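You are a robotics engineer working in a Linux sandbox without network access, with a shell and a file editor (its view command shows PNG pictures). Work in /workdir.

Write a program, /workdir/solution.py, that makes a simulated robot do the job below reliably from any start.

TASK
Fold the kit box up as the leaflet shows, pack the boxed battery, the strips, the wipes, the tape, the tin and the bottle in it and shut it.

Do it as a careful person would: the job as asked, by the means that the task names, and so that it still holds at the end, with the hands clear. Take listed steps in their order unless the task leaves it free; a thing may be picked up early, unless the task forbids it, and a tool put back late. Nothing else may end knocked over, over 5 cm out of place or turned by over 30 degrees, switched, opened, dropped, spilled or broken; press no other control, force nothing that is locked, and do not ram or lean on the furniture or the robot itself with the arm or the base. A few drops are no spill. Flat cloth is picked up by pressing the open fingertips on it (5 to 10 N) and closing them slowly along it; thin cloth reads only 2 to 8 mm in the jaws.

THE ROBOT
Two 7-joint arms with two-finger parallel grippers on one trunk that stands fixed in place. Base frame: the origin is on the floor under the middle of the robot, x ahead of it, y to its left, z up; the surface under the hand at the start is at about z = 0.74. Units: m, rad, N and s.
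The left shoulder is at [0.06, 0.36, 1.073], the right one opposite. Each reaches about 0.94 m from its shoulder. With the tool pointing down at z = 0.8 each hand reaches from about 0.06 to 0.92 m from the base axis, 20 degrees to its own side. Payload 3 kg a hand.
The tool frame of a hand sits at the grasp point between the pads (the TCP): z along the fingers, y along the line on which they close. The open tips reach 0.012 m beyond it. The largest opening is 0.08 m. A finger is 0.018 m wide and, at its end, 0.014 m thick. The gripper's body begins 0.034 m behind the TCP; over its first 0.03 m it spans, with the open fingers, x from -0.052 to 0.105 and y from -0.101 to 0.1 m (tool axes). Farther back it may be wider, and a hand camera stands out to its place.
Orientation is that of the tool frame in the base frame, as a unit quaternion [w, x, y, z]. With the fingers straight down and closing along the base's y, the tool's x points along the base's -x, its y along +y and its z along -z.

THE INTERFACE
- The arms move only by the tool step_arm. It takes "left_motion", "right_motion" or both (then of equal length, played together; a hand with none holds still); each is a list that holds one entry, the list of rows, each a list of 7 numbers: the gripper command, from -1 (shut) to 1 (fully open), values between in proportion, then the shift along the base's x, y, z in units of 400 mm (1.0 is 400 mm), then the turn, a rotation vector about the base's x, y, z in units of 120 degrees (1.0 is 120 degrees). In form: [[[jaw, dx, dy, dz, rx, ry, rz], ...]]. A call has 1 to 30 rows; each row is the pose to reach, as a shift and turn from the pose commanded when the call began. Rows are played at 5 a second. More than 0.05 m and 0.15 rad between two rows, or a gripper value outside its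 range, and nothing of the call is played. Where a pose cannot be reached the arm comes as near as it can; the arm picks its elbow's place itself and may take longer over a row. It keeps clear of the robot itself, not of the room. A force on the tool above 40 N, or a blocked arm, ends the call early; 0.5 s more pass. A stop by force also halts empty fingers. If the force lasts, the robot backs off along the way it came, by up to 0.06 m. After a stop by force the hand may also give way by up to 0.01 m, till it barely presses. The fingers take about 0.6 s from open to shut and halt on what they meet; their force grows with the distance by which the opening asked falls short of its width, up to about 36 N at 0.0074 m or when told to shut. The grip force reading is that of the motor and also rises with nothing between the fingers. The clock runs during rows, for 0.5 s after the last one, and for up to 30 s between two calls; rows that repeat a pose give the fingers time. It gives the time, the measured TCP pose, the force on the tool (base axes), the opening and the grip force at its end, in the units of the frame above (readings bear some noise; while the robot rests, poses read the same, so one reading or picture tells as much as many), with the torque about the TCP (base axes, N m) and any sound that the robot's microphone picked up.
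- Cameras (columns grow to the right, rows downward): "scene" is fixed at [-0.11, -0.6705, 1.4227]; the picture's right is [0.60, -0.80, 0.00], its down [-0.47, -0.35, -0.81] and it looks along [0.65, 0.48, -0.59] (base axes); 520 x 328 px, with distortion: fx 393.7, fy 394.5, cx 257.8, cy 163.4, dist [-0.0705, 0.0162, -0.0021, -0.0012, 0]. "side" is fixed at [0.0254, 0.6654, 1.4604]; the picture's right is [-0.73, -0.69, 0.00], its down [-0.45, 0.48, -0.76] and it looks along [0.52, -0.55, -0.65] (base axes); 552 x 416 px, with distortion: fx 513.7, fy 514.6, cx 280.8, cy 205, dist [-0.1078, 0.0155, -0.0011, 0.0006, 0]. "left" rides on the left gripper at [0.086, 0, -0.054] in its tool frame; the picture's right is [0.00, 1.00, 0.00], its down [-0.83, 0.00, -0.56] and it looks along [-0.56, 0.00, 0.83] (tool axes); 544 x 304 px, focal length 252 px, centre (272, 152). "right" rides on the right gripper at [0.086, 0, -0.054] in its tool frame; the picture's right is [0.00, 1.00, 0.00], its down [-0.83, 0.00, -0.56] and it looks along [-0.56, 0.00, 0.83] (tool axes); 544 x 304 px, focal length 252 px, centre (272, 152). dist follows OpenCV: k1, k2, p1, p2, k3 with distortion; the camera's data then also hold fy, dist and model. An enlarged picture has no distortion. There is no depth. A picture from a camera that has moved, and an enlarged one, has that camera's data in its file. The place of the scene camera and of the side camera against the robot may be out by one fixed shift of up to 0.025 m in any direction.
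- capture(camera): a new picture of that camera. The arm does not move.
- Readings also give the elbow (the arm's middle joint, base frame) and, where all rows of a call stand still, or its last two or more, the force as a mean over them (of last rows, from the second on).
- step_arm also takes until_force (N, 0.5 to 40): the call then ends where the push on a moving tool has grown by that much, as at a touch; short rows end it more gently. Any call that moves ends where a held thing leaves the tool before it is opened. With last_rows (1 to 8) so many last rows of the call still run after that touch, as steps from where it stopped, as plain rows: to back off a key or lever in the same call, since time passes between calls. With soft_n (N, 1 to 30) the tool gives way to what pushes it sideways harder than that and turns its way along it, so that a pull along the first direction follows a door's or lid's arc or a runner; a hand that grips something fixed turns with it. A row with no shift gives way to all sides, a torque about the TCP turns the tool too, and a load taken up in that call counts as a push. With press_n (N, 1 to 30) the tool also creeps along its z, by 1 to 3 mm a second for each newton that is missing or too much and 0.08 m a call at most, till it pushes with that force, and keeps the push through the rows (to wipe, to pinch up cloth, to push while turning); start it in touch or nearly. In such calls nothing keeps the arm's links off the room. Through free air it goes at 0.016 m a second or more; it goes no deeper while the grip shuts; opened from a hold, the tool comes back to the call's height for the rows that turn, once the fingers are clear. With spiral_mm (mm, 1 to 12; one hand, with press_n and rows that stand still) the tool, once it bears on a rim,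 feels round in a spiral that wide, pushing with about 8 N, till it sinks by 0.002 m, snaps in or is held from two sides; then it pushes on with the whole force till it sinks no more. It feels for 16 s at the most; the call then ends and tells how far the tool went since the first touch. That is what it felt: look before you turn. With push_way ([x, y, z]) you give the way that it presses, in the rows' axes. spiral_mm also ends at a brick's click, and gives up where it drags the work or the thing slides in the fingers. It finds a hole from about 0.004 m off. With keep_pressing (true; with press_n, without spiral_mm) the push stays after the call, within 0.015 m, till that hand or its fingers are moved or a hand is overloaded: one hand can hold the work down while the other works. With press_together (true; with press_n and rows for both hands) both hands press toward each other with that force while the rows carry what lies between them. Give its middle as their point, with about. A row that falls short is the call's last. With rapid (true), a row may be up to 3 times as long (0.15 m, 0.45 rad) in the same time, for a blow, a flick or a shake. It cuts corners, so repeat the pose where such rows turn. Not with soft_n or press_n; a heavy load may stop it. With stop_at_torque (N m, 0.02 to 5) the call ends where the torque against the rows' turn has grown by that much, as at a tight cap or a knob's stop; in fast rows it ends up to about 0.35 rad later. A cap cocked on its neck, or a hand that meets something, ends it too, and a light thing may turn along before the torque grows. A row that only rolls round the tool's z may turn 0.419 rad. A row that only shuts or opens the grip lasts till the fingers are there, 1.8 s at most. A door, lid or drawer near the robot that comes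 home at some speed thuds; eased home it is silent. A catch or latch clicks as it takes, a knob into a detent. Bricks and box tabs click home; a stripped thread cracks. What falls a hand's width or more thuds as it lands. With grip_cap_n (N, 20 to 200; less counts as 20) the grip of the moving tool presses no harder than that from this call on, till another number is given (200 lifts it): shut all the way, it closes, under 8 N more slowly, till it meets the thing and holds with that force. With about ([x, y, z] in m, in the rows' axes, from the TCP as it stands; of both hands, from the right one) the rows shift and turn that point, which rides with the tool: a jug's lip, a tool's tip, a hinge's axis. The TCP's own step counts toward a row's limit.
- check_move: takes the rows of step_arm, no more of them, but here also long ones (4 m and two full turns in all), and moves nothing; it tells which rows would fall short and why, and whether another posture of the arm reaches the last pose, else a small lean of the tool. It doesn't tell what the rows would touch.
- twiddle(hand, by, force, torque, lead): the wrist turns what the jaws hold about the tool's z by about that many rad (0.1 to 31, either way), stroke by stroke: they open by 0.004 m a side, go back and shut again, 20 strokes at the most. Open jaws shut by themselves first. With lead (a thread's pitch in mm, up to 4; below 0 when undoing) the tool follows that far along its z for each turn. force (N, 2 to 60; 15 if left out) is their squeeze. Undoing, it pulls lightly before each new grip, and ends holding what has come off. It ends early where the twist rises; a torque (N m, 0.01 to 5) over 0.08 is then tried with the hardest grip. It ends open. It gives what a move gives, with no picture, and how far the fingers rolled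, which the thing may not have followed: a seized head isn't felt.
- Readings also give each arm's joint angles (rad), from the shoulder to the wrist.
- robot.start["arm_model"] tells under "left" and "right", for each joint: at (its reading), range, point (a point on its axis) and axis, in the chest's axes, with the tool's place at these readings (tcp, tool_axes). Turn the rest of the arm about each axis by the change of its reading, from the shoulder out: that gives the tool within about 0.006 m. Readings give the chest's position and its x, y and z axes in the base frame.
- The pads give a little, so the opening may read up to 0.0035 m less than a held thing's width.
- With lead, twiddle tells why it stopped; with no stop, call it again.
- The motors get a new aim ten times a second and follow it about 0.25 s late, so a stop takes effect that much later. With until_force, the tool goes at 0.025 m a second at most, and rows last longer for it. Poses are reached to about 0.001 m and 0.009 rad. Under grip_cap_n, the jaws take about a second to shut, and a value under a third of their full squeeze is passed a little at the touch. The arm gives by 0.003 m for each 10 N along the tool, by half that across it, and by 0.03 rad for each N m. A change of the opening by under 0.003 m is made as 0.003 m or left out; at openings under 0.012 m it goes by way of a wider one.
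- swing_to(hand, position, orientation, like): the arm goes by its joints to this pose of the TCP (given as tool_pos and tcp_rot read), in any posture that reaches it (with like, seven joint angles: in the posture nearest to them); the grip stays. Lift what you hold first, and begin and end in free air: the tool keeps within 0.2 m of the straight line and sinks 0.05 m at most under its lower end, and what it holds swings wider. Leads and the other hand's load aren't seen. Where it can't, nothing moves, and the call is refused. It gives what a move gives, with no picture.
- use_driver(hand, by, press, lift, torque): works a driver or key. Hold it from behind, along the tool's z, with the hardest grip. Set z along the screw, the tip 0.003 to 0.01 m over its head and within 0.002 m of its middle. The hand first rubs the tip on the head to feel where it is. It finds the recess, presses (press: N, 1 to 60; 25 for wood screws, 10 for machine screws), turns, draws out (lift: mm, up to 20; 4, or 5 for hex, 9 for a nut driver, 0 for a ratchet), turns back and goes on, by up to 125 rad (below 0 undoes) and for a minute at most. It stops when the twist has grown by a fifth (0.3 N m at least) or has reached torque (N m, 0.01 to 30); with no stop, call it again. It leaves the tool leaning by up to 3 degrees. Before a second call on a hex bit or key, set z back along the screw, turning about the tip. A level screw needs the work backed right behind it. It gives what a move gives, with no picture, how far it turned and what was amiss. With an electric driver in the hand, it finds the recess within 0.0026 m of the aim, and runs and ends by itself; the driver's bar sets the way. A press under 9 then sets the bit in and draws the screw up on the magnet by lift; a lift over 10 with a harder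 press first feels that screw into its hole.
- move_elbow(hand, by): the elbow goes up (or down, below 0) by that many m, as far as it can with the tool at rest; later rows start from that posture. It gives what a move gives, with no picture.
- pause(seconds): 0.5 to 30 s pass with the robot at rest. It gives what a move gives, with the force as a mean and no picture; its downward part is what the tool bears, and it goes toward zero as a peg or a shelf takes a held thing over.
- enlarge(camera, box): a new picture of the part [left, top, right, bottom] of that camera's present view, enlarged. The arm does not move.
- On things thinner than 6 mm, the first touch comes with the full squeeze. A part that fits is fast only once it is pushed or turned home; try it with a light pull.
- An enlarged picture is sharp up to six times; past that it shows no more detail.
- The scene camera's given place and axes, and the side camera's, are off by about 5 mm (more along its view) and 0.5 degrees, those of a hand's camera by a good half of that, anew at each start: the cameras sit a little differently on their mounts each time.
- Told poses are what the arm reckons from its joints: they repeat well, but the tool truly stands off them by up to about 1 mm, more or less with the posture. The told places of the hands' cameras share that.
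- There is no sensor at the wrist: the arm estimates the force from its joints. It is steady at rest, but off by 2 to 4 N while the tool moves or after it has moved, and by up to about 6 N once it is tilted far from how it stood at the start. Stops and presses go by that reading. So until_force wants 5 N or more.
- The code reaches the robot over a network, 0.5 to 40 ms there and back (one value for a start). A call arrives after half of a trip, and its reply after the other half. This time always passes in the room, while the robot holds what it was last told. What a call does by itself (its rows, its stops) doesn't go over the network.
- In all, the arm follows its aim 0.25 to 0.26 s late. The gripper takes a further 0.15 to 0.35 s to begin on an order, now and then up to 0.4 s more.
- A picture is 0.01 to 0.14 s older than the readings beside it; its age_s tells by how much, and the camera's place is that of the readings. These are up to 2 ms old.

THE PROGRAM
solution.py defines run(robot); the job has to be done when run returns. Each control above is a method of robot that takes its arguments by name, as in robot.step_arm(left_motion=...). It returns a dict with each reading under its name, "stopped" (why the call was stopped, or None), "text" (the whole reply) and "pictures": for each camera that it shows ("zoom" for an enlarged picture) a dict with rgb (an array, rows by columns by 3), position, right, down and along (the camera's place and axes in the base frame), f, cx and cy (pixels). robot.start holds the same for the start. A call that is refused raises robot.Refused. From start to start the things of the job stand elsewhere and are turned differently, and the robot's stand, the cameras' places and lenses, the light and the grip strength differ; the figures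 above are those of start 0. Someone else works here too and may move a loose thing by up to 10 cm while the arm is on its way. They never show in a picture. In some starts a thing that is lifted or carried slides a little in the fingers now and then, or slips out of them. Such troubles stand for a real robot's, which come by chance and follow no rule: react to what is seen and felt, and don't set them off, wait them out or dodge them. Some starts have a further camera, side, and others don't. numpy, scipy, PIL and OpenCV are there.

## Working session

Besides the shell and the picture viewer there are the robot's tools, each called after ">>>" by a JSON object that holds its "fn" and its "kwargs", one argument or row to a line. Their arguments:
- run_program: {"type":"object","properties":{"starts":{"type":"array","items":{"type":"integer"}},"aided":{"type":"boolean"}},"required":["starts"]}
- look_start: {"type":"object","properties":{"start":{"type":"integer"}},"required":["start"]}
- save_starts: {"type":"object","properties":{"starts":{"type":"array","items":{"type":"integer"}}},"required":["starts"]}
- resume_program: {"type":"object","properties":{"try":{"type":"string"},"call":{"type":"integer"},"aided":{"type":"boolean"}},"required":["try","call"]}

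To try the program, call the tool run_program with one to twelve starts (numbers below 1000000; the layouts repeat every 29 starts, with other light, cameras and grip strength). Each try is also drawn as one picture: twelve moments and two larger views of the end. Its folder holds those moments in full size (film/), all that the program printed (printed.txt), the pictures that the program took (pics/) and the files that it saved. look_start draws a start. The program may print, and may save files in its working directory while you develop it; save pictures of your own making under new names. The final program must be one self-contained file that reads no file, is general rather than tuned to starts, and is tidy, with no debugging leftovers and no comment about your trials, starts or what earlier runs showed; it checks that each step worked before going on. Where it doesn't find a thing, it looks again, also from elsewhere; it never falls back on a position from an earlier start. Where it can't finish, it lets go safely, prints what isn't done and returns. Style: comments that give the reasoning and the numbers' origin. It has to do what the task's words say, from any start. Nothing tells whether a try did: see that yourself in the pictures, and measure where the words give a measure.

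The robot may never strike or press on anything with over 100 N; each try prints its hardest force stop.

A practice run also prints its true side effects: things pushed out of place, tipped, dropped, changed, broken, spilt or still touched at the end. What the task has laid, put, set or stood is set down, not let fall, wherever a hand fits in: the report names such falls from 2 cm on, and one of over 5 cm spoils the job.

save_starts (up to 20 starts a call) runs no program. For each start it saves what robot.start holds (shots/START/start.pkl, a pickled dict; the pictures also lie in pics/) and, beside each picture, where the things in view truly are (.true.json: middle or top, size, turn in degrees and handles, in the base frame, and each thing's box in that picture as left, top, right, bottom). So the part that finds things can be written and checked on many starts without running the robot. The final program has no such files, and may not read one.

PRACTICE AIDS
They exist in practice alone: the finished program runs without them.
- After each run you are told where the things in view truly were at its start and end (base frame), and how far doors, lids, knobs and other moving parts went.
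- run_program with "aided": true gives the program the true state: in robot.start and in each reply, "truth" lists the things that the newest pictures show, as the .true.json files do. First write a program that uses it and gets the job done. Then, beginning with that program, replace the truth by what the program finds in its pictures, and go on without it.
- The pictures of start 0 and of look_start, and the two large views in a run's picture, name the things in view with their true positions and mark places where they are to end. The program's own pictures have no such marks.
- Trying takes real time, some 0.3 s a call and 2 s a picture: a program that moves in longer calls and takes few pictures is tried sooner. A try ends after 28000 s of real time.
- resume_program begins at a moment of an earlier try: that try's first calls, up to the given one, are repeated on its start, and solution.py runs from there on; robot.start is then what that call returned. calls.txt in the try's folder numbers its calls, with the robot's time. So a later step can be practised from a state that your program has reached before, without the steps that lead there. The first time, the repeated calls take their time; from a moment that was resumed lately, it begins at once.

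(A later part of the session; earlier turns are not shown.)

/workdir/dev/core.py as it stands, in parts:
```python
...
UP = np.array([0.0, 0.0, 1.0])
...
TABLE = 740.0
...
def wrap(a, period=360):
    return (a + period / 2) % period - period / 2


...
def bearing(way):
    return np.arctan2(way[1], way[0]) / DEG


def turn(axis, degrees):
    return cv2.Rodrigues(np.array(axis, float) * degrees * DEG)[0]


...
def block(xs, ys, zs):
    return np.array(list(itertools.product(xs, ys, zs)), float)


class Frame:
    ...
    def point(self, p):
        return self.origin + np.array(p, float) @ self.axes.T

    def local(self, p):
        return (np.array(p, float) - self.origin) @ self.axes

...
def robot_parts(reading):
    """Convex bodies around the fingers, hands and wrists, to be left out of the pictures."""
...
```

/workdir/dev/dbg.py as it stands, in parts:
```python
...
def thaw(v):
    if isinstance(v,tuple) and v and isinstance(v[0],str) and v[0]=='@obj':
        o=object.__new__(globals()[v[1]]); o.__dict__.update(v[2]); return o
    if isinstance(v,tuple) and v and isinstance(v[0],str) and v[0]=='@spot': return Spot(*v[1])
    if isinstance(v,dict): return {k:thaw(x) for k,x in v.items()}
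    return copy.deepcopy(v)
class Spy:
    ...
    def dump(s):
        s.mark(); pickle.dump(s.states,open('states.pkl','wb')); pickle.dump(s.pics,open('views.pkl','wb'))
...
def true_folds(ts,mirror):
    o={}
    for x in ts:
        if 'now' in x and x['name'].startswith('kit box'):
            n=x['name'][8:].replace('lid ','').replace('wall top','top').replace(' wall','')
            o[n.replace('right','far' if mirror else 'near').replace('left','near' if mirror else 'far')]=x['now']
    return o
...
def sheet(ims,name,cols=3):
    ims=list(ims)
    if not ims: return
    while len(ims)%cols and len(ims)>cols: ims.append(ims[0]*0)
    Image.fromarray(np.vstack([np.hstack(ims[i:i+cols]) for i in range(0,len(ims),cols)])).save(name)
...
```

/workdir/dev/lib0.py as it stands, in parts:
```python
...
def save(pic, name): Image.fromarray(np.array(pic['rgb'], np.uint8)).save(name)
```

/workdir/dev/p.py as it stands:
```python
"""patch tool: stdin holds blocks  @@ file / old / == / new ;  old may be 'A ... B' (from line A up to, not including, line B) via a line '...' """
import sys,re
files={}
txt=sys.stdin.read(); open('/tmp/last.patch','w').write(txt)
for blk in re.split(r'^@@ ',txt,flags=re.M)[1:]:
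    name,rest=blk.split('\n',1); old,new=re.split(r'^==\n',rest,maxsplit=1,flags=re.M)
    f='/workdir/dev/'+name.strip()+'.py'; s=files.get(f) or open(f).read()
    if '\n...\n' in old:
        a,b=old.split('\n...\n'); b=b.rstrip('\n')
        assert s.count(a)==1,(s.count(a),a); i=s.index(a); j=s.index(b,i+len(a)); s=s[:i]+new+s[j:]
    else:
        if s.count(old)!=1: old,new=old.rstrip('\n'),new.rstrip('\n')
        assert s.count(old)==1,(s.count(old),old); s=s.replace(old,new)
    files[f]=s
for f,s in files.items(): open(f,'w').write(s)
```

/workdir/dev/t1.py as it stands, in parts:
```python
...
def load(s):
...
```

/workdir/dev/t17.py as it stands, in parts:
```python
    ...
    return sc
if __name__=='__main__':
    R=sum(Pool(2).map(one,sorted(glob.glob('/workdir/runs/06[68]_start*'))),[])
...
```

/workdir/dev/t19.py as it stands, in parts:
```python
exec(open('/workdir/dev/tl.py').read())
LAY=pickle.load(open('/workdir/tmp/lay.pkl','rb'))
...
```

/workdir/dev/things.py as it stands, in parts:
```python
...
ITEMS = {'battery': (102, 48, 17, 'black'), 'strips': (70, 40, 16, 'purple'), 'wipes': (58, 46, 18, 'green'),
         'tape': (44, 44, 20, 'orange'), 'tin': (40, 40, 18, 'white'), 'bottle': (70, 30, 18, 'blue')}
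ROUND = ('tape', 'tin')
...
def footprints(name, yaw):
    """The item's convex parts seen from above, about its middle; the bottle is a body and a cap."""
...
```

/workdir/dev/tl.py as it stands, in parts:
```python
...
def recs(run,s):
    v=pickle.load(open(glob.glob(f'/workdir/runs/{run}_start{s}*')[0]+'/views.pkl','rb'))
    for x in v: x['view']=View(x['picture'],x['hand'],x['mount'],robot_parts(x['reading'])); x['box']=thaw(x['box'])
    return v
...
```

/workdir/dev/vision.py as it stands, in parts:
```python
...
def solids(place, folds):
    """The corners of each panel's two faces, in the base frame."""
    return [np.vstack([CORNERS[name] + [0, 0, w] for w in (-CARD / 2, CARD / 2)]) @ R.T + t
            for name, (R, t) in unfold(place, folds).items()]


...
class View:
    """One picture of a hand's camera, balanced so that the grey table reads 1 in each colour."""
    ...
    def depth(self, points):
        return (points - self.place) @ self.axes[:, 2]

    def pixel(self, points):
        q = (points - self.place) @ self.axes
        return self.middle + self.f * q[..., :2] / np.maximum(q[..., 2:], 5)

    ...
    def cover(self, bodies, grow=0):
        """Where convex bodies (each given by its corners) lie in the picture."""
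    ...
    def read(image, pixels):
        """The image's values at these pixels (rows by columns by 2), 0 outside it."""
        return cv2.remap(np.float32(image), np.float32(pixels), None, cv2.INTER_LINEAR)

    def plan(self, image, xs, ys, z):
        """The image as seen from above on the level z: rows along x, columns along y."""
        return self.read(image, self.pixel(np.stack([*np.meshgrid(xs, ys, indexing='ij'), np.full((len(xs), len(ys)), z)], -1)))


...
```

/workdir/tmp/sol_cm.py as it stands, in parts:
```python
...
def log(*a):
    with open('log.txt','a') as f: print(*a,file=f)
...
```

View /workdir/runs/082_start1012/film.png

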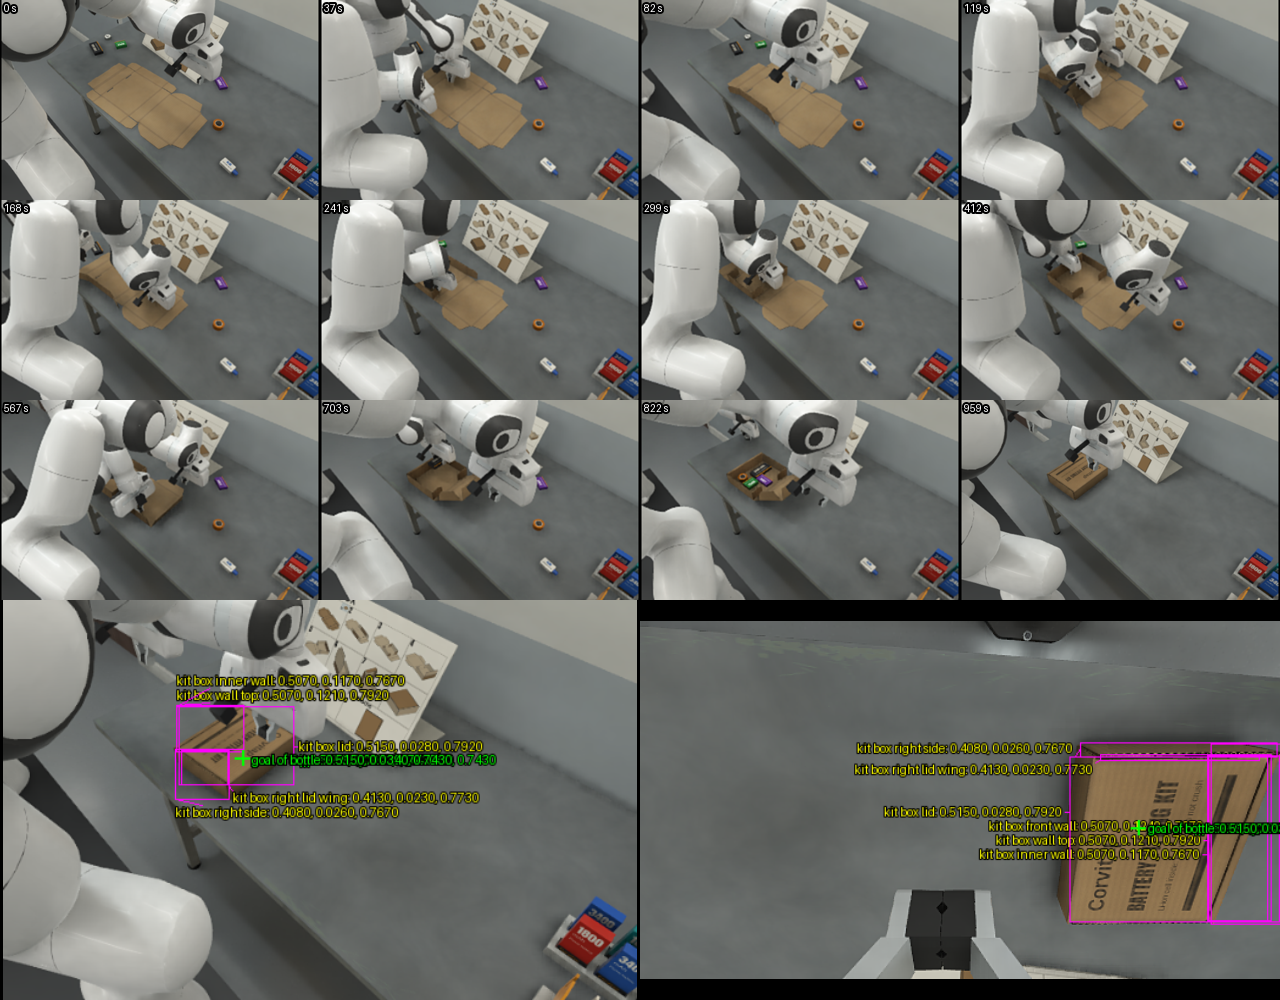

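```bash
cd /workdir; cp solution.py dev/solution_082.py; ls runs/082_start1012 runs/082_start1012/pics | tail -30; tail -62 runs/082_start1012/calls.txt | cut -c1-150 | head -40
```

```text
494_left.json
494_left.png
501_left.json
501_left.png
502_right.json
502_right.png
508_left.json
508_left.png
512_right.json
512_right.png
526_left.json
526_left.png
527_right.json
527_right.png
531_left.json
531_left.png
532_right.json
532_right.png
536_left.json
536_left.png
537_right.json
537_right.png
539_left.json
539_left.png
540_right.json
540_right.png
568_left.json
568_left.png
569_right.json
569_right.png
453 837.0 s step_arm
454 838.4 s step_arm
455 838.4 s capture
456 842.1 s step_arm
457 843.2 s step_arm
458 846.8 s step_arm
459 846.8 s capture
460 848.3 s step_arm
461 849.9 s step_arm
462 851.8 s step_arm
463 852.7 s step_arm
464 856.5 s step_arm
465 859.1 s step_arm
466 860.0 s step_arm
467 861.6 s step_arm
468 863.1 s step_arm
469 864.7 s step_arm
470 868.0 s step_arm
471 870.4 s step_arm
472 870.4 s capture
473 870.4 s capture
474 871.9 s step_arm
475 873.1 s step_arm
476 874.2 s step_arm
477 874.2 s capture
478 874.3 s capture
479 876.9 s step_arm
480 878.0 s step_arm
481 879.1 s step_arm
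482 879.2 s capture
483 879.2 s capture
484 883.8 s step_arm
485 883.9 s capture
486 883.9 s capture
487 886.8 s step_arm
488 888.1 s step_arm
489 890.4 s step_arm
490 897.0 s step_arm
491 902.1 s step_arm
492 908.5 s step_arm
```

```bash
cd /workdir; sed -n 428,475p runs/082_start1012/calls.txt | tr '\n' ';'; ls runs/082_start1012/pics | grep png | tail -32 | tr '\n' ' '; ls runs/082_start1012; python3 - <<'E'
from PIL import Image
import glob
fs=sorted(glob.glob('/workdir/runs/082_start1012/pics/*.png'))[-20:-8]
print([f.split('/')[-1] for f in fs])
W=Image.new('RGB',(544*3,304*4))
for i,f in enumerate(fs): W.paste(Image.open(f),(544*(i%3),304*(i//3)))
W.save('/tmp/a.png')
E
```

```text
428 796.4 s step_arm;429 800.4 s step_arm;430 803.0 s step_arm;431 803.0 s capture;432 803.0 s capture;433 803.9 s step_arm;434 807.0 s step_arm;435 808.2 s step_arm;436 809.5 s step_arm;437 810.8 s step_arm;438 810.9 s capture;439 814.3 s step_arm;440 815.8 s step_arm;441 819.4 s step_arm;442 819.4 s capture;443 820.8 s step_arm;444 822.3 s step_arm;445 824.5 s step_arm;446 825.4 s step_arm;447 830.2 s step_arm;448 830.2 s capture;449 830.2 s capture;450 831.1 s step_arm;451 834.3 s step_arm;452 835.7 s step_arm;453 837.0 s step_arm;454 838.4 s step_arm;455 838.4 s capture;456 842.1 s step_arm;457 843.2 s step_arm;458 846.8 s step_arm;459 846.8 s capture;460 848.3 s step_arm;461 849.9 s step_arm;462 851.8 s step_arm;463 852.7 s step_arm;464 856.5 s step_arm;465 859.1 s step_arm;466 860.0 s step_arm;467 861.6 s step_arm;468 863.1 s step_arm;469 864.7 s step_arm;470 868.0 s step_arm;471 870.4 s step_arm;472 870.4 s capture;473 870.4 s capture;474 871.9 s step_arm;475 873.1 s step_arm;412_left.png 418_left.png 419_right.png 426_left.png 430_right.png 442_right.png 449_left.png 450_right.png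 456_right.png 459_left.png 465_left.png 466_right.png 473_left.png 476_right.png 483_left.png 484_right.png 490_right.png 494_left.png 501_left.png 502_right.png 508_left.png 512_right.png 526_left.png 527_right.png 531_left.png 532_right.png 536_left.png 537_right.png 539_left.png 540_right.png 568_left.png 569_right.png calls.txt
film
film.png
pics
printed.txt
solution.py
['473_left.png', '476_right.png', '483_left.png', '484_right.png', '490_right.png', '494_left.png', '501_left.png', '502_right.png', '508_left.png', '512_right.png', '526_left.png', '527_right.png']
```

View /tmp/a.png

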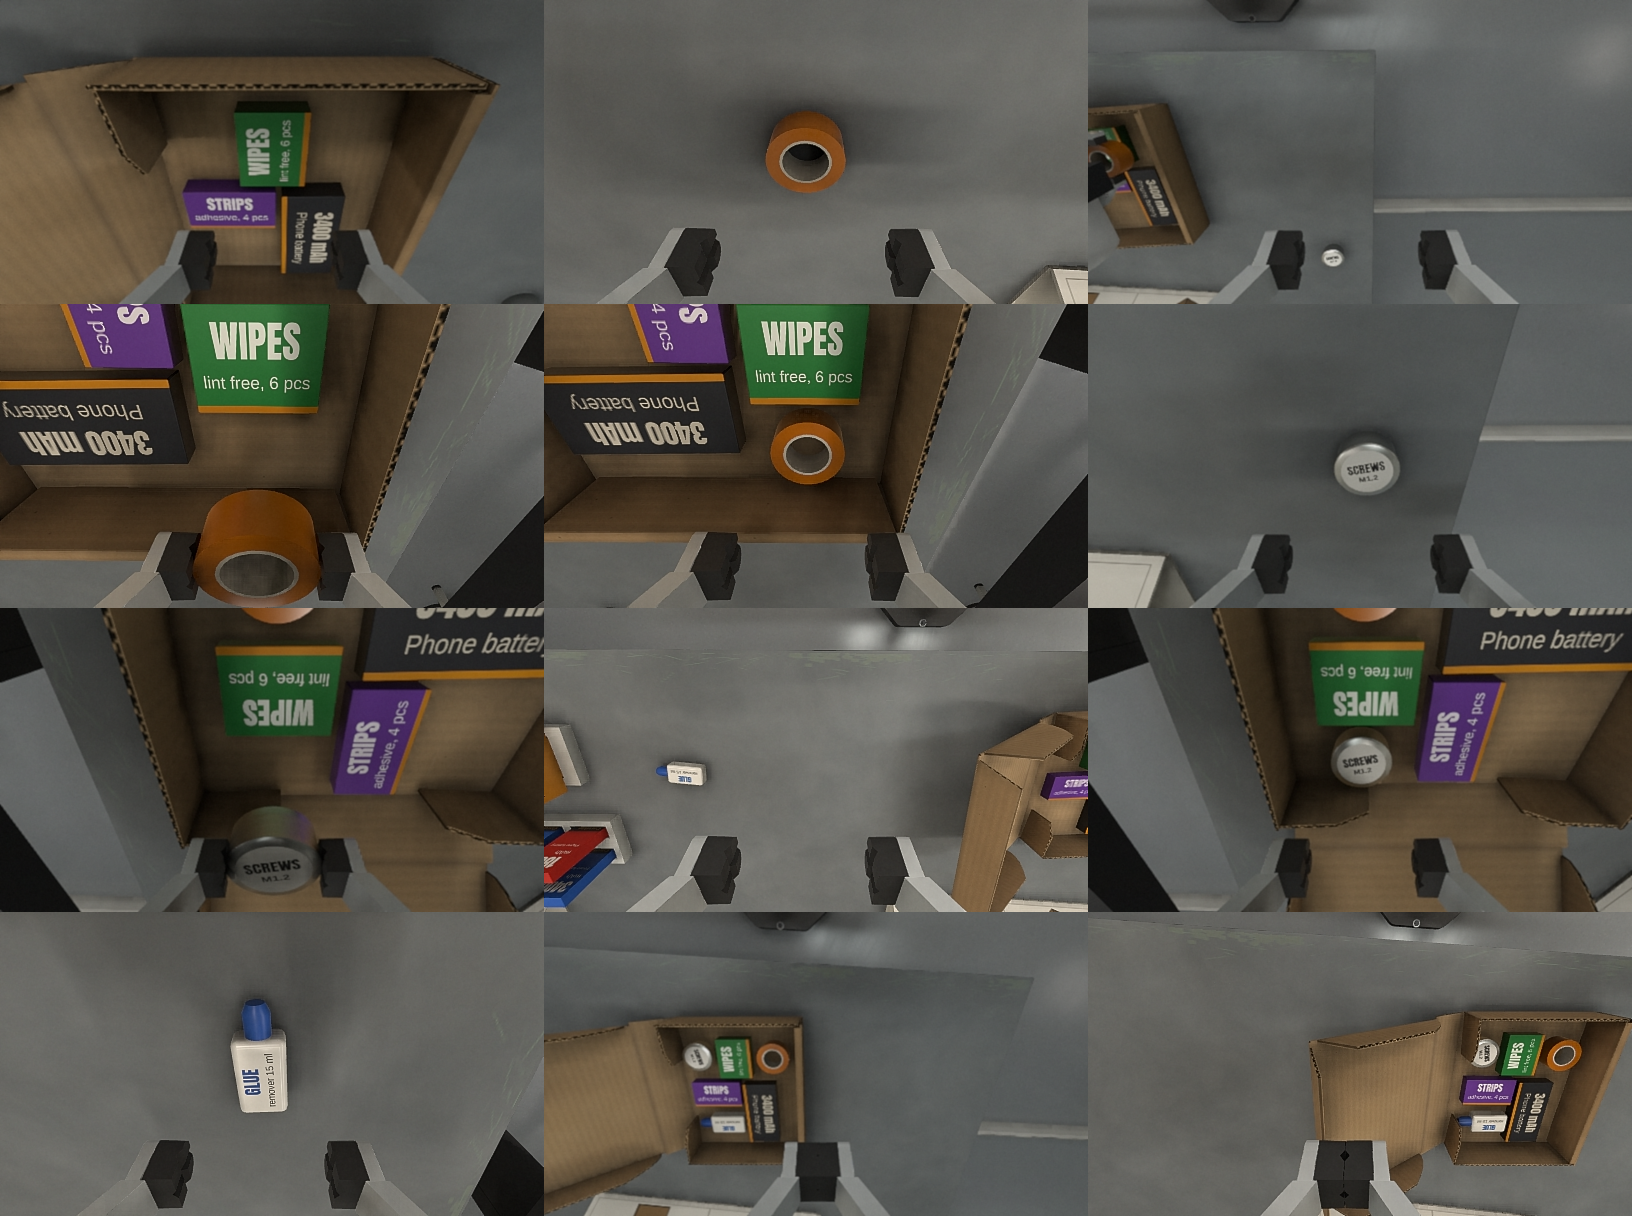

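```bash
cd /workdir; for s in 381 390 392 383; do echo "--- $s"; sed -n '/==== battery/,/==== strips/p' runs/081_start$s/log.txt | grep -v 'check\|inspect\|^plan' | cut -c1-150 | head -24; done; grep -h "DROP\|LIES" runs/081_start*/log.txt | paste - - | cut -c1-120 | awk '{$1=$1};1' | head -60
```

```text
--- 381
==== battery #398 t=738
grasp battery [610. 436. 748.] 137 cost 0.4 left 137 70.0 True
  seen battery [(0.96, [-3.7, 1.8, 0.5], -1)] ([-10.0, 459.0, 8.0], 0)
#404 gripped: t=750 l(-7.1,461.0,7.3) F(-2,0,0) op47.5 lid=4 back=36
  DROP battery 17/23 [-24.0, 23.0, 69.0]
  LIES battery [-29.0, 19.0, 11.0] tilt 0 yaw -3
!!!! UPSET Upset('forced drop') ['pack', 'set_down', 'travel', 'go', 'play2']
==== battery #409 t=758
aside battery [ 645.        -183.4368611  748.5      ] 90 2.516894404804429
grasp battery [641.  -7. 752.] -3 cost 13.8 right -19 78.0 False
  seen battery [(0.98, [-0.9, -1.8, 0.5], 0)] ([-29.0, 18.0, 11.0], 0)
#428 gripped: t=788 r(-27.7,16.8,14.1) F(1,1,-0) op47.5 top=91
!!!! UPSET Upset('the battery met something on its way down') ['pack', 'put_aside', 'set_down']
==== battery #436 t=803
grasp battery [638.  -5. 752.] -2 cost 2.4 right 178 70.0 True
  seen battery [(0.85, [4.3, 2.1, -3.5], -1)] ([-30.0, 44.0, 15.0], 4)
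grasp battery [639.   8. 752.] 90 cost 103.9 left 90 70.0 True
!!!! UPSET Upset('there is no room to take the battery') ['pack', 'pick']
==== battery #451 t=828
==== strips #458 t=837
--- 390
==== battery #366 t=684
grasp battery [668. 310. 748.] 110 cost 0.6 left 110 70.0 True
  seen battery [(0.84, [1.0, -0.3, 0.5], -1)] ([-134.0, -219.0, 8.0], 0)
#372 gripped: t=696 l(-135.1,-219.0,7.9) F(1,-3,2) op47.7 
  DROP battery 9/13 [-40.0, -26.0, 77.0]
  LIES battery [-37.0, -21.0, 11.0] tilt 0 yaw -179
!!!! UPSET Upset('forced drop') ['pack', 'set_down', 'travel', 'go', 'play2']
==== battery #376 t=702
==== strips #388 t=715
--- 392
==== battery #366 t=681
grasp battery [380. 336. 748.] 19 cost 0.2 left -161 70.0 True
  seen battery [(0.83, [-0.5, -0.4, 0.5], 1)] ([43.0, -369.0, 8.0], 0)
#372 gripped: t=693 l(43.7,-368.6,7.0) F(1,1,1) op47.6 lid=5
  DROP battery 12/18 [-28.0, -75.0, 77.0]
  LIES battery [-28.0, -64.0, 27.0] tilt 90 yaw 4
!!!! UPSET Upset('forced drop') ['pack', 'set_down', 'travel', 'go', 'play2']
==== battery #376 t=699
==== strips #388 t=713
--- 383
==== battery #424 t=759
grasp battery [396. 379. 748.] 58 cost 0.5 left -122 70.0 True
  seen battery [(0.92, [0.5, -1.1, 0.5], -1)] ([74.0, -333.0, 8.0], 0)
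#430 gripped: t=770 l(73.4,-331.7,6.8) F(1,1,2) op47.5 
  DROP battery 5/17 [30.0, -214.0, 45.0]
  LIES battery [30.0, -218.0, 8.0] tilt 0 yaw -143
!!!! UPSET Upset('forced drop') ['pack', 'set_down', 'travel', 'go', 'play2']
==== battery #434 t=775
grasp battery [440. 264. 748.] 36 cost 0.3 left -144 70.0 True
  seen battery [(0.89, [1.0, -0.8, 0.5], 0)] ([30.0, -218.0, 8.0], 0)
#452 gripped: t=799 l(28.6,-216.7,7.2) F(1,-0,-0) op47.5 
#460 set: t=809 l(-40.1,-25.5,14.5) F(0,0,1) op47.2 back=35
  seen battery [(0.95, [4.1, -0.7, 0.5], -1)] ([-41.0, -24.0, 11.0], 0)
==== strips #464 t=812
DROP battery 5/15 [-83.0, -162.0, 77.0] LIES battery [-81.0, -151.0, 8.0] tilt 0 yaw 21
DROP strips 19/25 [-1.0, 90.0, 107.0] LIES strips [-3.0, 94.0, 25.0] tilt 26 yaw -103
LIES strips [-3.0, 91.0, 24.0] tilt 23 yaw -100 DROP wipes 8/16 [-19.0, -64.0, 77.0]
LIES wipes [28.0, -23.0, 23.0] tilt 23 yaw 179 LIES wipes [27.0, -22.0, 23.0] tilt 23 yaw 179
DROP tape 20/27 [27.0, 26.0, 69.0] LIES tape [32.0, 22.0, 13.0] tilt 0 yaw -160
LIES tape [31.0, 22.0, 13.0] tilt 0 yaw -160 DROP tin 5/17 [-110.0, -55.0, 77.0]
LIES tin [-94.0, -48.0, 39.0] tilt 75 yaw -82 LIES tin [-94.0, -48.0, 39.0] tilt 75 yaw -82
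DROP bottle 17/27 [-0.0, 169.0, 197.0] LIES bottle [0.0, 122.0, 27.0] tilt 23 yaw 83
DROP battery 11/17 [-53.0, -76.0, 77.0] LIES battery [-75.0, -142.0, 8.0] tilt 180 yaw 175
LIES battery [-75.0, -141.0, 8.0] tilt 180 yaw 175 DROP strips 15/20 [-3.0, 65.0, 72.0]
LIES strips [-5.0, 54.0, 11.0] tilt 0 yaw 90 LIES strips [-5.0, 54.0, 11.0] tilt 0 yaw 90
DROP wipes 17/21 [50.0, 5.0, 77.0] LIES wipes [51.0, 6.0, 12.0] tilt 0 yaw 0
LIES wipes [51.0, 6.0, 12.0] tilt 0 yaw 0 DROP tape 20/26 [35.0, 2.0, 77.0]
LIES tape [31.0, 9.0, 31.0] tilt 0 yaw -15 LIES tape [31.0, 9.0, 31.0] tilt 0 yaw -15
DROP tin 4/17 [-13.0, -155.0, 77.0] LIES tin [38.0, -166.0, 9.0] tilt 180 yaw 46
LIES tin [38.0, -165.0, 9.0] tilt 180 yaw 46 DROP bottle 8/23 [-0.0, 291.0, 189.0]
LIES bottle [-5.0, 280.0, 9.0] tilt 180 yaw -86 DROP battery 3/15 [-54.0, -229.0, 45.0]
LIES battery [-55.0, -233.0, 8.0] tilt 0 yaw 62 DROP strips 15/25 [-0.0, 190.0, 189.0]
LIES strips [1.0, 113.0, 29.0] tilt 28 yaw -129 LIES strips [1.0, 113.0, 29.0] tilt 28 yaw -129
DROP wipes 12/22 [-16.0, -127.0, 77.0] LIES wipes [-22.0, -134.0, 9.0] tilt 0 yaw 178
LIES wipes [-21.0, -134.0, 9.0] tilt 0 yaw 178 LIES tape [-96.0, 377.0, 10.0] tilt 0 yaw -105
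DROP tin 14/19 [39.0, 33.0, 72.0] LIES tin [38.0, 36.0, 12.0] tilt 0 yaw -167
LIES tin [37.0, 36.0, 12.0] tilt 0 yaw -167 DROP bottle 11/25 [-0.0, 270.0, 189.0]
LIES bottle [-26.0, 226.0, 13.0] tilt 179 yaw -105 DROP battery 17/23 [-24.0, 23.0, 69.0]
LIES battery [-29.0, 19.0, 11.0] tilt 0 yaw -3 DROP strips 19/26 [-34.0, 3.0, 77.0]
LIES strips [-22.0, 17.0, 30.0] tilt 4 yaw 74 DROP wipes 15/23 [3.0, 93.0, 119.0]
LIES wipes [15.0, 88.0, 25.0] tilt 20 yaw -143 LIES wipes [15.0, 69.0, 22.0] tilt 21 yaw -169
DROP tape 10/16 [40.0, -89.0, 77.0] LIES tape [40.0, -41.0, 13.0] tilt 180 yaw 105
LIES tape [40.0, -41.0, 13.0] tilt 180 yaw 105 DROP tin 21/25 [54.0, 54.0, 72.0]
LIES tin [59.0, 49.0, 20.0] tilt 30 yaw 96 LIES tin [59.0, 49.0, 20.0] tilt 30 yaw 96
DROP bottle 2/21 [39.0, -330.0, 45.0] LIES bottle [40.0, -330.0, 9.0] tilt 0 yaw 76
DROP battery 9/15 [-15.0, -68.0, 77.0] LIES battery [-1.0, -13.0, 11.0] tilt 180 yaw 168
DROP strips 14/22 [0.0, 139.0, 167.0] LIES strips [-5.0, 109.0, 29.0] tilt 34 yaw -100
DROP wipes 2/17 [-20.0, -261.0, 45.0] LIES wipes [-19.0, -261.0, 9.0] tilt 0 yaw -164
DROP tape 8/29 [19.0, 374.0, 141.0] LIES tape [13.0, 360.0, 10.0] tilt 0 yaw 18
DROP tin 7/21 [-75.0, -158.0, 77.0] LIES tin [-79.0, -161.0, 9.0] tilt 0 yaw 172
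LIES tin [-81.0, -144.0, 9.0] tilt 0 yaw -109 DROP bottle 3/22 [-65.0, 359.0, 141.0]
LIES bottle [-53.0, 344.0, 9.0] tilt 0 yaw 1 DROP battery 5/17 [30.0, -214.0, 45.0]
LIES battery [30.0, -218.0, 8.0] tilt 0 yaw -143 DROP strips 2/13 [-29.0, 383.0, 58.0]
LIES strips [-28.0, 384.0, 8.0] tilt 0 yaw 0 DROP wipes 5/19 [-42.0, -227.0, 45.0]
LIES wipes [-23.0, -182.0, 9.0] tilt 0 yaw 19 DROP tape 4/13 [151.0, 459.0, 48.0]
LIES tape [152.0, 458.0, 10.0] tilt 0 yaw 136 DROP tin 3/18 [-104.0, -183.0, 47.0]
LIES tin [-93.0, -166.0, 9.0] tilt 0 yaw -19 DROP bottle 8/22 [-0.0, 276.0, 197.0]
LIES bottle [-63.0, 402.0, 9.0] tilt 0 yaw -56 DROP battery 6/23 [4.0, 305.0, 189.0]
LIES battery [-5.0, 302.0, 8.0] tilt 0 yaw -177 LIES battery [-4.0, 302.0, 8.0] tilt 0 yaw -177
DROP strips 14/20 [-19.0, -8.0, 77.0] LIES strips [-15.0, -1.0, 11.0] tilt 0 yaw -99
LIES strips [-15.0, -1.0, 11.0] tilt 0 yaw -99 DROP wipes 7/11 [-237.0, 478.0, 72.0]
LIES wipes [-235.0, 479.0, 9.0] tilt 0 yaw -178 LIES wipes [-235.0, 479.0, 9.0] tilt 0 yaw -178
DROP tape 2/16 [61.0, -301.0, 45.0] LIES tape [61.0, -298.0, 10.0] tilt 0 yaw 101
LIES tape [61.0, -297.0, 10.0] tilt 0 yaw 101 DROP tin 13/22 [-0.0, 154.0, 189.0]
LIES tin [-1.0, 64.0, 12.0] tilt 0 yaw 80 LIES tin [-1.0, 64.0, 12.0] tilt 0 yaw 80
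DROP bottle 9/18 [-42.0, -81.0, 77.0] LIES bottle [-41.0, -91.0, 62.0] tilt 0 yaw -124
DROP battery 4/16 [-69.0, -217.0, 45.0] LIES battery [-71.0, -214.0, 8.0] tilt 0 yaw 126
DROP strips 16/24 [0.0, 139.0, 159.0] LIES strips [-0.0, 115.0, 30.0] tilt 33 yaw -103
LIES strips [1.0, 115.0, 30.0] tilt 33 yaw -103 DROP wipes 5/14 [49.0, -118.0, 77.0]
LIES wipes [69.0, -128.0, 23.0] tilt 90 yaw 22 LIES wipes [69.0, -128.0, 23.0] tilt 90 yaw 22
DROP tape 18/25 [27.0, 24.0, 69.0] LIES tape [23.0, 36.0, 13.0] tilt 0 yaw -13
LIES tape [23.0, 36.0, 13.0] tilt 0 yaw -13 DROP tin 8/17 [-50.0, -22.0, 77.0]
LIES tin [-60.0, -27.0, 29.0] tilt 0 yaw -131 LIES tin [-60.0, -27.0, 29.0] tilt 0 yaw -131
DROP bottle 8/26 [17.0, 371.0, 159.0] LIES bottle [18.0, 372.0, 9.0] tilt 0 yaw -132
```

```bash
cd /workdir; cat > dev/d1.py <<'E'
exec(open('/workdir/dev/tl.py').read())
import os
def drops(run):
    out=[]
    for d in sorted(glob.glob(f'/workdir/runs/{run}_start*')):
        s=d.split('start')[1]; L=open(d+'/log.txt').read().splitlines(); V=pickle.load(open(d+'/views.pkl','rb'))
        for i,l in enumerate(L):
            if l.startswith('  DROP'):
                name=l.split()[1]; n=next(int(re.search(r'#(\d+)',x).group(1)) for x in L[i:] if x.startswith('===='))
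                out.append(dict(s=s,name=name,lies=L[i+1].strip(),views=[v for v in V if v['n']>n][:2]))
    return out
if __name__=='__main__':
    D=drops('081'); pickle.dump(D,open('/workdir/tmp/d081.pkl','wb')); ims=[]
    for d in D:
        m=re.search(r'\[(.*)\] tilt (\d+)',d['lies'])
        if not m: continue
        p=np.array(eval(m.group(1))); t=int(m.group(2))
        if t in(0,180) and p[2]<15 and not 200<p[1]<310: continue
        for x in d['views']:
            v=View(x['picture'],x['hand'],x['mount'],robot_parts(x['reading'])); c=v.pixel(thaw(x['box']).point(p))
            im=cv2.getRectSubPix(np.uint8(np.clip(v.rgb*130,0,255)),(90,90),tuple(map(float,c))); im=cv2.resize(im,None,fx=2,fy=2,interpolation=cv2.INTER_CUBIC)
            cv2.putText(im,f"{d['s']} {d['name']} {t}",(2,12),0,0.4,(255,255,0)); ims.append(im)
    sheet(ims,'/tmp/a.png',8)
E
python3 dev/d1.py; python3 - <<'E'
import pickle
V=pickle.load(open('/workdir/runs/081_start377/views.pkl','rb'))
print([x for x in V[-1]['truth'] if x['name'] in('tin','tape','wipes')])
E
```

```text
[{'name': 'wipes', 'centre': [0.425, 0.118, 0.763], 'size': [0.058, 0.046, 0.018], 'yaw': -1.0, 'tilt': 23, 'foot_top_z': [0.743, 0.783]}, {'name': 'tape', 'centre': [0.421, 0.073, 0.753], 'size': [0.044, 0.044, 0.02], 'yaw': 20.0, 'tilt': 0, 'foot_top_z': [0.743, 0.763]}, {'name': 'tin', 'centre': [0.546, 0.143, 0.779], 'size': [0.04, 0.04, 0.018], 'yaw': 98.0, 'tilt': 75, 'foot_top_z': [0.751, 0.808]}]
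```

View /tmp/a.png

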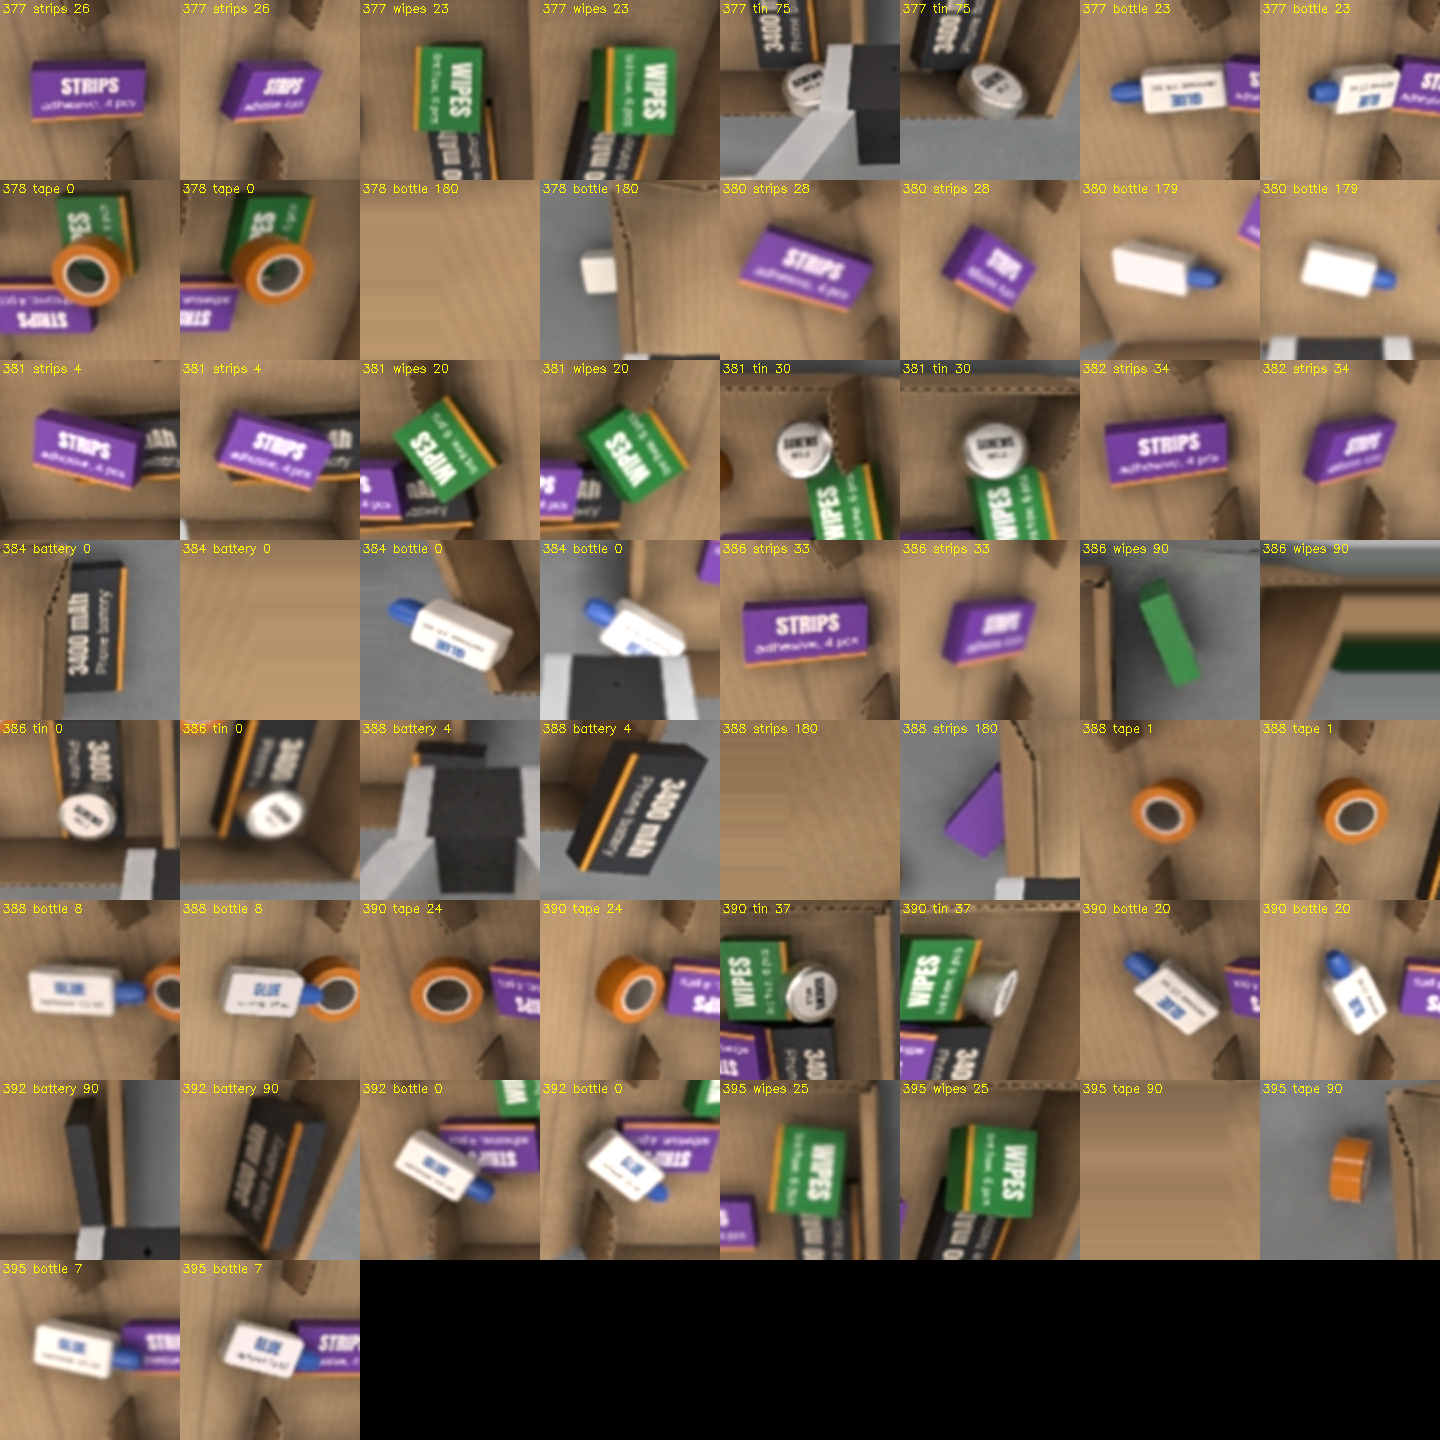

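```bash
cd /workdir
python3 dev/p.py <<'E'
@@ things
Spot = collections.namedtuple('Spot', 'middle yaw score')
==
# Only an item that has fallen has a tilt, which is given in its own axes.
Spot = collections.namedtuple('Spot', 'middle yaw score tilt', defaults=[np.eye(3)])
@@ things
def colours(view):
    r, g, b = cv2.split(view.rgb)
...
def filled(mask, convex=False):
==
def item_solids(name, middle, axes):
    half = UP * ITEMS[name][2] / 2
    return [np.vstack([part - half, part + half]) @ axes.T + middle for part in footprints(name, 0)]


def colours(view):
    if view.colours is None:
        r, g, b = cv2.split(view.rgb)
        light, plain = view.light + 0.1, np.ptp(view.rgb, axis=2) < 0.13
        view.colours = dict(black=plain & (view.light < 0.53), dark=plain & (view.light < 0.68),
                            purple=np.minimum(r, b) - g > 0.1 * light, green=g - np.maximum(r, b) > 0.14 * light,
                            orange=(view.warmth > 0.66 * light) & (r - g > 0.33 * light), blue=(b - g > 0.22 * light) & (g > r),
                            white=(view.light > 1.33) & (abs(view.warmth) < 0.2 * light), glare=view.light > 1.55)
    return view.colours


@@ things
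def find_item(view, name, level, near=None, radius=np.inf, key=None):
...
    _, _, stats, centres
==
def marks(view, name, key):
    """The patches of the item's colour, and all that may be part of it."""
    has = colours(view)
    # The cartons bear white print and an orange stripe; the tape's top may be lost in glare.
    main = (has[key] | has['glare'] & ~has['white'] if name == 'tape' else has[key]) & view.free
    more = False if name in ROUND else has['white'] if name == 'bottle' else has['orange'] | has['white']
    seeds = filled(main, convex=key in ('orange', 'purple', 'green', 'dark'))
    return seeds, filled(seeds | more & view.free)


def find_item(view, name, level, near=None, radius=np.inf, key=None):
    """Every place where the picture shows the item lying on the given level, with a score of up to 1."""
    length, width, height = ITEMS[name][:3]
    key = key or ITEMS[name][3]
    seeds, whole = marks(view, name, key)
    evidence = np.where(whole, 1, -1) * view.free
@@ things
view.plan(has['blue'], top
==
view.plan(colours(view)['blue'], top
@@ things
# ---------------------------------------------------------------- the room
==
def silhouette(view, name, card):
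    """1 where the picture may show the item and -1 where it surely doesn't."""
    seeds, whole = marks(view, name, ITEMS[name][3])
    if name not in ('tin', 'bottle'):
        return np.where(whole & cv2.dilate(seeds, np.ones((9, 9), np.uint8)), 1, -1) * view.free
    # Their grey sides stand out against card, and tell nothing against the table.
    grey = (np.ptp(view.rgb, axis=2) < 0.22 * view.light) & (view.light > 0.6)
    over_card = cv2.erode(view.cover(card), np.ones((3, 3), np.uint8)) > 0
    beside = cv2.dilate(whole, np.ones((11, 11), np.uint8)) > 0
    return np.where(filled(whole | grey & over_card & beside), 1, np.where(grey & beside, -0.2, -1)) * view.free


def find_fallen(views, name, near, card):
    """The pose of an item that may lie any way up and on top of things: there its shape covers its colours in all the pictures."""
    images, steps, spots = [silhouette(view, name, card) for view in views], np.arange(-240, 241, 6.0), []
    cells = block(near[0] + steps, near[1] + steps, TABLE + np.arange(9, 70, 8)).reshape(len(steps), -1, 3)
    votes = sum(view.read(cv2.blur(np.float32(image > 0), (9, 9)), view.pixel(cells)) for view, image in zip(views, images))
    votes -= np.linalg.norm(cells - np.r_[near[:2], TABLE], axis=2) / 2000
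    for _ in range(4):
        middle = cells.reshape(-1, 3)[votes.argmax()]
        if votes.max() > 0.5:
            spots.append(fit_fallen(views, images, name, middle, card))
        votes[np.linalg.norm(cells - middle, axis=2) < 45] = 0
    return max(spots, key=lambda spot: spot.score, default=None)


def fit_fallen(views, images, name, middle, card):
    """Tries the item flat and on edge about this place, and improves the best poses by ever smaller steps."""
    windows, n = [], 60
    for view, image in zip(views, images):
        # Panels that stand between the camera and the place may hide the item.
        def between(corners):
            normal = corners[len(corners) // 2] - corners[0]
            return (normal @ (middle - corners[0])) * (normal @ (view.place - corners[0])) < 0
        image = np.where((image < 0) & (view.cover(filter(between, card), grow=1) > 0), 0, image)
        scale = 1.5 * view.f / max(view.depth(middle), 50)
        corner = view.pixel(middle) - n * scale
        windows.append((view, corner, scale, view.read(image, corner + scale * np.stack(np.meshgrid(*[np.arange(2 * n + 1)] * 2), -1))))

    def shapes(p, R):
        parts = item_solids(name, p, R)
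        for view, corner, scale, image in windows:
            shape = np.zeros(image.shape, np.uint8)
            for part in parts:
                cv2.fillConvexPoly(shape, cv2.convexHull(np.int32((view.pixel(part) - corner) / scale * 16)), 1, shift=4)
            yield shape, image

    def rated(p, R):
        # Nothing sinks into the table, and what only one picture shows is taken to lie on it.
        foot = np.vstack(item_solids(name, p, R))[:, 2].min() - TABLE
        return sum(np.vdot(shape, image) for shape, image in shapes(p, R)) - max(0.7 * foot, -40 * foot), p, R

    def improved(pose, step):
        for move in [*np.eye(6) * step, *np.eye(6) * -step] * 2:
            pose = max(pose, rated(pose[1] + move[:3], turn(move[3:], 2.5) @ pose[2]), key=lambda r: r[0])
        return pose

    poses = [rated(middle, turn(UP, yaw) @ turn([1, 0, 0], roll)) for roll in (0, 90) for yaw in range(0, 360 if name == 'bottle' else 180, 45)]
    for step, kept in ((10, 16), (6, 8), (4, 4), (2.5, 3), (1.5, 2), (0.8, 1)):
        poses = sorted([improved(pose, step) for pose in poses[:kept]], key=lambda r: -r[0])
    _, p, R = poses[0]
    # Like a flat item's, the score sets the inside against the surroundings; a shape that is mostly hidden counts for less.
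    inside, around, seen = [], [], 0
    for shape, image in shapes(p, R):
        inside += list(image[shape > 0])
        around += list(image[cv2.dilate(shape, np.ones((9, 9), np.uint8)) > shape])
    inside, around = np.array(inside), np.array(around)
    score = (inside.sum() / max(abs(inside).sum(), 0.35 * len(inside), 1) - around.sum() / max(abs(around).sum(), 1)) / 2
    return Spot(p, bearing(R[:, 0]), score, turn(UP, -bearing(R[:, 0])) @ R)


# ---------------------------------------------------------------- the room
E
cat > dev/d2.py <<'E'
exec(open('/workdir/dev/tl.py').read())
D=pickle.load(open('/workdir/tmp/d081.pkl','rb')); ims=[]
for d in D:
    m=re.search(r'\[(.*)\] tilt (\d+) yaw (-?\d+)',d['lies'])
    if not m: continue
    p=np.array(eval(m.group(1))); t=int(m.group(2)); x=d['views'][0]; box=thaw(x['box']); name=d['name']
    views=[View(x['picture'],x['hand'],x['mount'],robot_parts(x['reading'])) for x in d['views']]
    folds={**x['folds'],**true_folds(d['views'][0]['truth']+d['views'][1]['truth'],box.mirror)}
    t0=time.time(); s=find_fallen(views,name,box.point(p)+[30,30,0],solids(box,folds))
    if not s: print(d['s'],name,p,t,'none'); continue
    e=box.local(s.middle)-p; tilt=np.degrees(np.arccos(abs(s.tilt[2,2])))
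    bad=np.linalg.norm(e)>5 or abs(tilt-min(t,180-t))>15 or s.score<0.7
    if bad: print(d['s'],name,p,t,'err',e.round(),'tilt',round(tilt),'yaw',round(wrap(s.yaw-box.yaw-int(m.group(3)),180))*(name not in ROUND),'score %.2f'%s.score,'%.1fs'%(time.time()-t0))
E
python3 dev/d2.py
```

```text
377 tape [32. 22. 13.] 0 err [ 2. -4.  9.] tilt 41 yaw 0 score 0.71 0.8s
377 tin [-94. -48.  39.] 75 err [-105.   85.    8.] tilt 53 yaw 0 score 0.42 0.8s
378 tape [31.  9. 31.] 0 err [5. 4. 8.] tilt 45 yaw 0 score 0.52 0.7s
378 tin [  38. -166.    9.] 180 err [ 5.  4. 28.] tilt 49 yaw 0 score 0.94 0.8s
378 bottle [ -5. 280.   9.] 180 err [-237. -178.   24.] tilt 43 yaw -53 score 0.66 0.5s
380 tin [38. 36. 12.] 0 err [-2.  1.  8.] tilt 90 yaw 0 score 0.77 0.8s
380 bottle [-26. 226.  13.] 179 err [  59. -185.   10.] tilt 54 yaw 59 score 0.44 0.6s
381 battery [-29.  19.  11.] 0 err [1. 1. 6.] tilt 29 yaw -1 score 0.89 0.3s
381 tin [59. 49. 20.] 30 err [1. 2. 3.] tilt 80 yaw 0 score 0.84 0.8s
381 bottle [  40. -330.    9.] 0 err [ 4. 10. 20.] tilt 44 yaw 9 score 0.93 0.6s
382 tape [ 13. 360.  10.] 0 err [ 4. -2.  5.] tilt 14 yaw 0 score 0.94 0.4s
382 tin [ -79. -161.    9.] 0 err [-74. 163.  80.] tilt 49 yaw 0 score 0.42 0.8s
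383 tape [152. 458.  10.] 0 err [-0. -8. 12.] tilt 15 yaw 0 score 0.93 0.4s
383 tin [ -93. -166.    9.] 0 err [ 47. 133.  12.] tilt 80 yaw 0 score 0.43 0.8s
383 bottle [-63. 402.   9.] 0 err [ -63. -286.   66.] tilt 78 yaw -30 score 0.16 0.6s
384 tape [  61. -298.   10.] 0 err [ 4. 10. 14.] tilt 75 yaw 0 score 0.90 0.6s
384 tin [-1. 64. 12.] 0 err [2. 1. 8.] tilt 42 yaw 0 score 0.82 0.8s
384 bottle [-41. -91.  62.] 0 err [ 1. -1.  2.] tilt 57 yaw -13 score 0.92 0.6s
386 tin [-60. -27.  29.] 0 err [-0.  0.  4.] tilt 52 yaw 0 score 0.79 0.8s
386 bottle [ 18. 372.   9.] 0 err [ 2. -2. 10.] tilt 71 yaw -1 score 0.90 0.6s
388 battery [-81. -80.  62.] 4 err [13. 10.  8.] tilt 64 yaw -60 score 0.84 0.3s
388 tin [ 45. -39.  12.] 0 err [-0. -0.  7.] tilt 36 yaw 0 score 0.84 0.8s
388 bottle [  3. 116.  34.] 8 err [-2. -1.  1.] tilt 48 yaw -5 score 0.91 0.6s
390 strips [-284.  331.    8.] 0 err [ 56. -35.  26.] tilt 49 yaw -8 score 0.90 0.3s
390 tin [ 43. -33.  22.] 37 err [-4.  1.  3.] tilt 53 yaw 0 score 0.61 0.8s
390 bottle [ -2. 113.  22.] 20 err [-3. -2.  1.] tilt 66 yaw -4 score 0.84 0.6s
392 battery [-28. -64.  27.] 90 err [-2. -3. 12.] tilt 79 yaw 4 score 0.74 0.3s
392 tape [ 56. 353.  10.] 0 err [ 3. -5. 16.] tilt 29 yaw 0 score 0.93 0.4s
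392 tin [ 68. -38.  12.] 180 err [-75.  79.  11.] tilt 62 yaw 0 score 0.45 0.8s
392 bottle [-19.  69.  28.] 0 err [-2. -2.  1.] tilt 23 yaw -5 score 0.82 0.6s
395 battery [-21. -49.  11.] 0 err [-3. -4. -2.] tilt 0 yaw 1 score 0.92 0.3s
395 tin [-156. -107.    9.] 0 err [-44. 133.  34.] tilt 44 yaw 0 score 0.20 0.9s
395 bottle [ 2. 91. 27.] 7 err [-3. -3. -1.] tilt 37 yaw -7 score 0.80 0.6s
```

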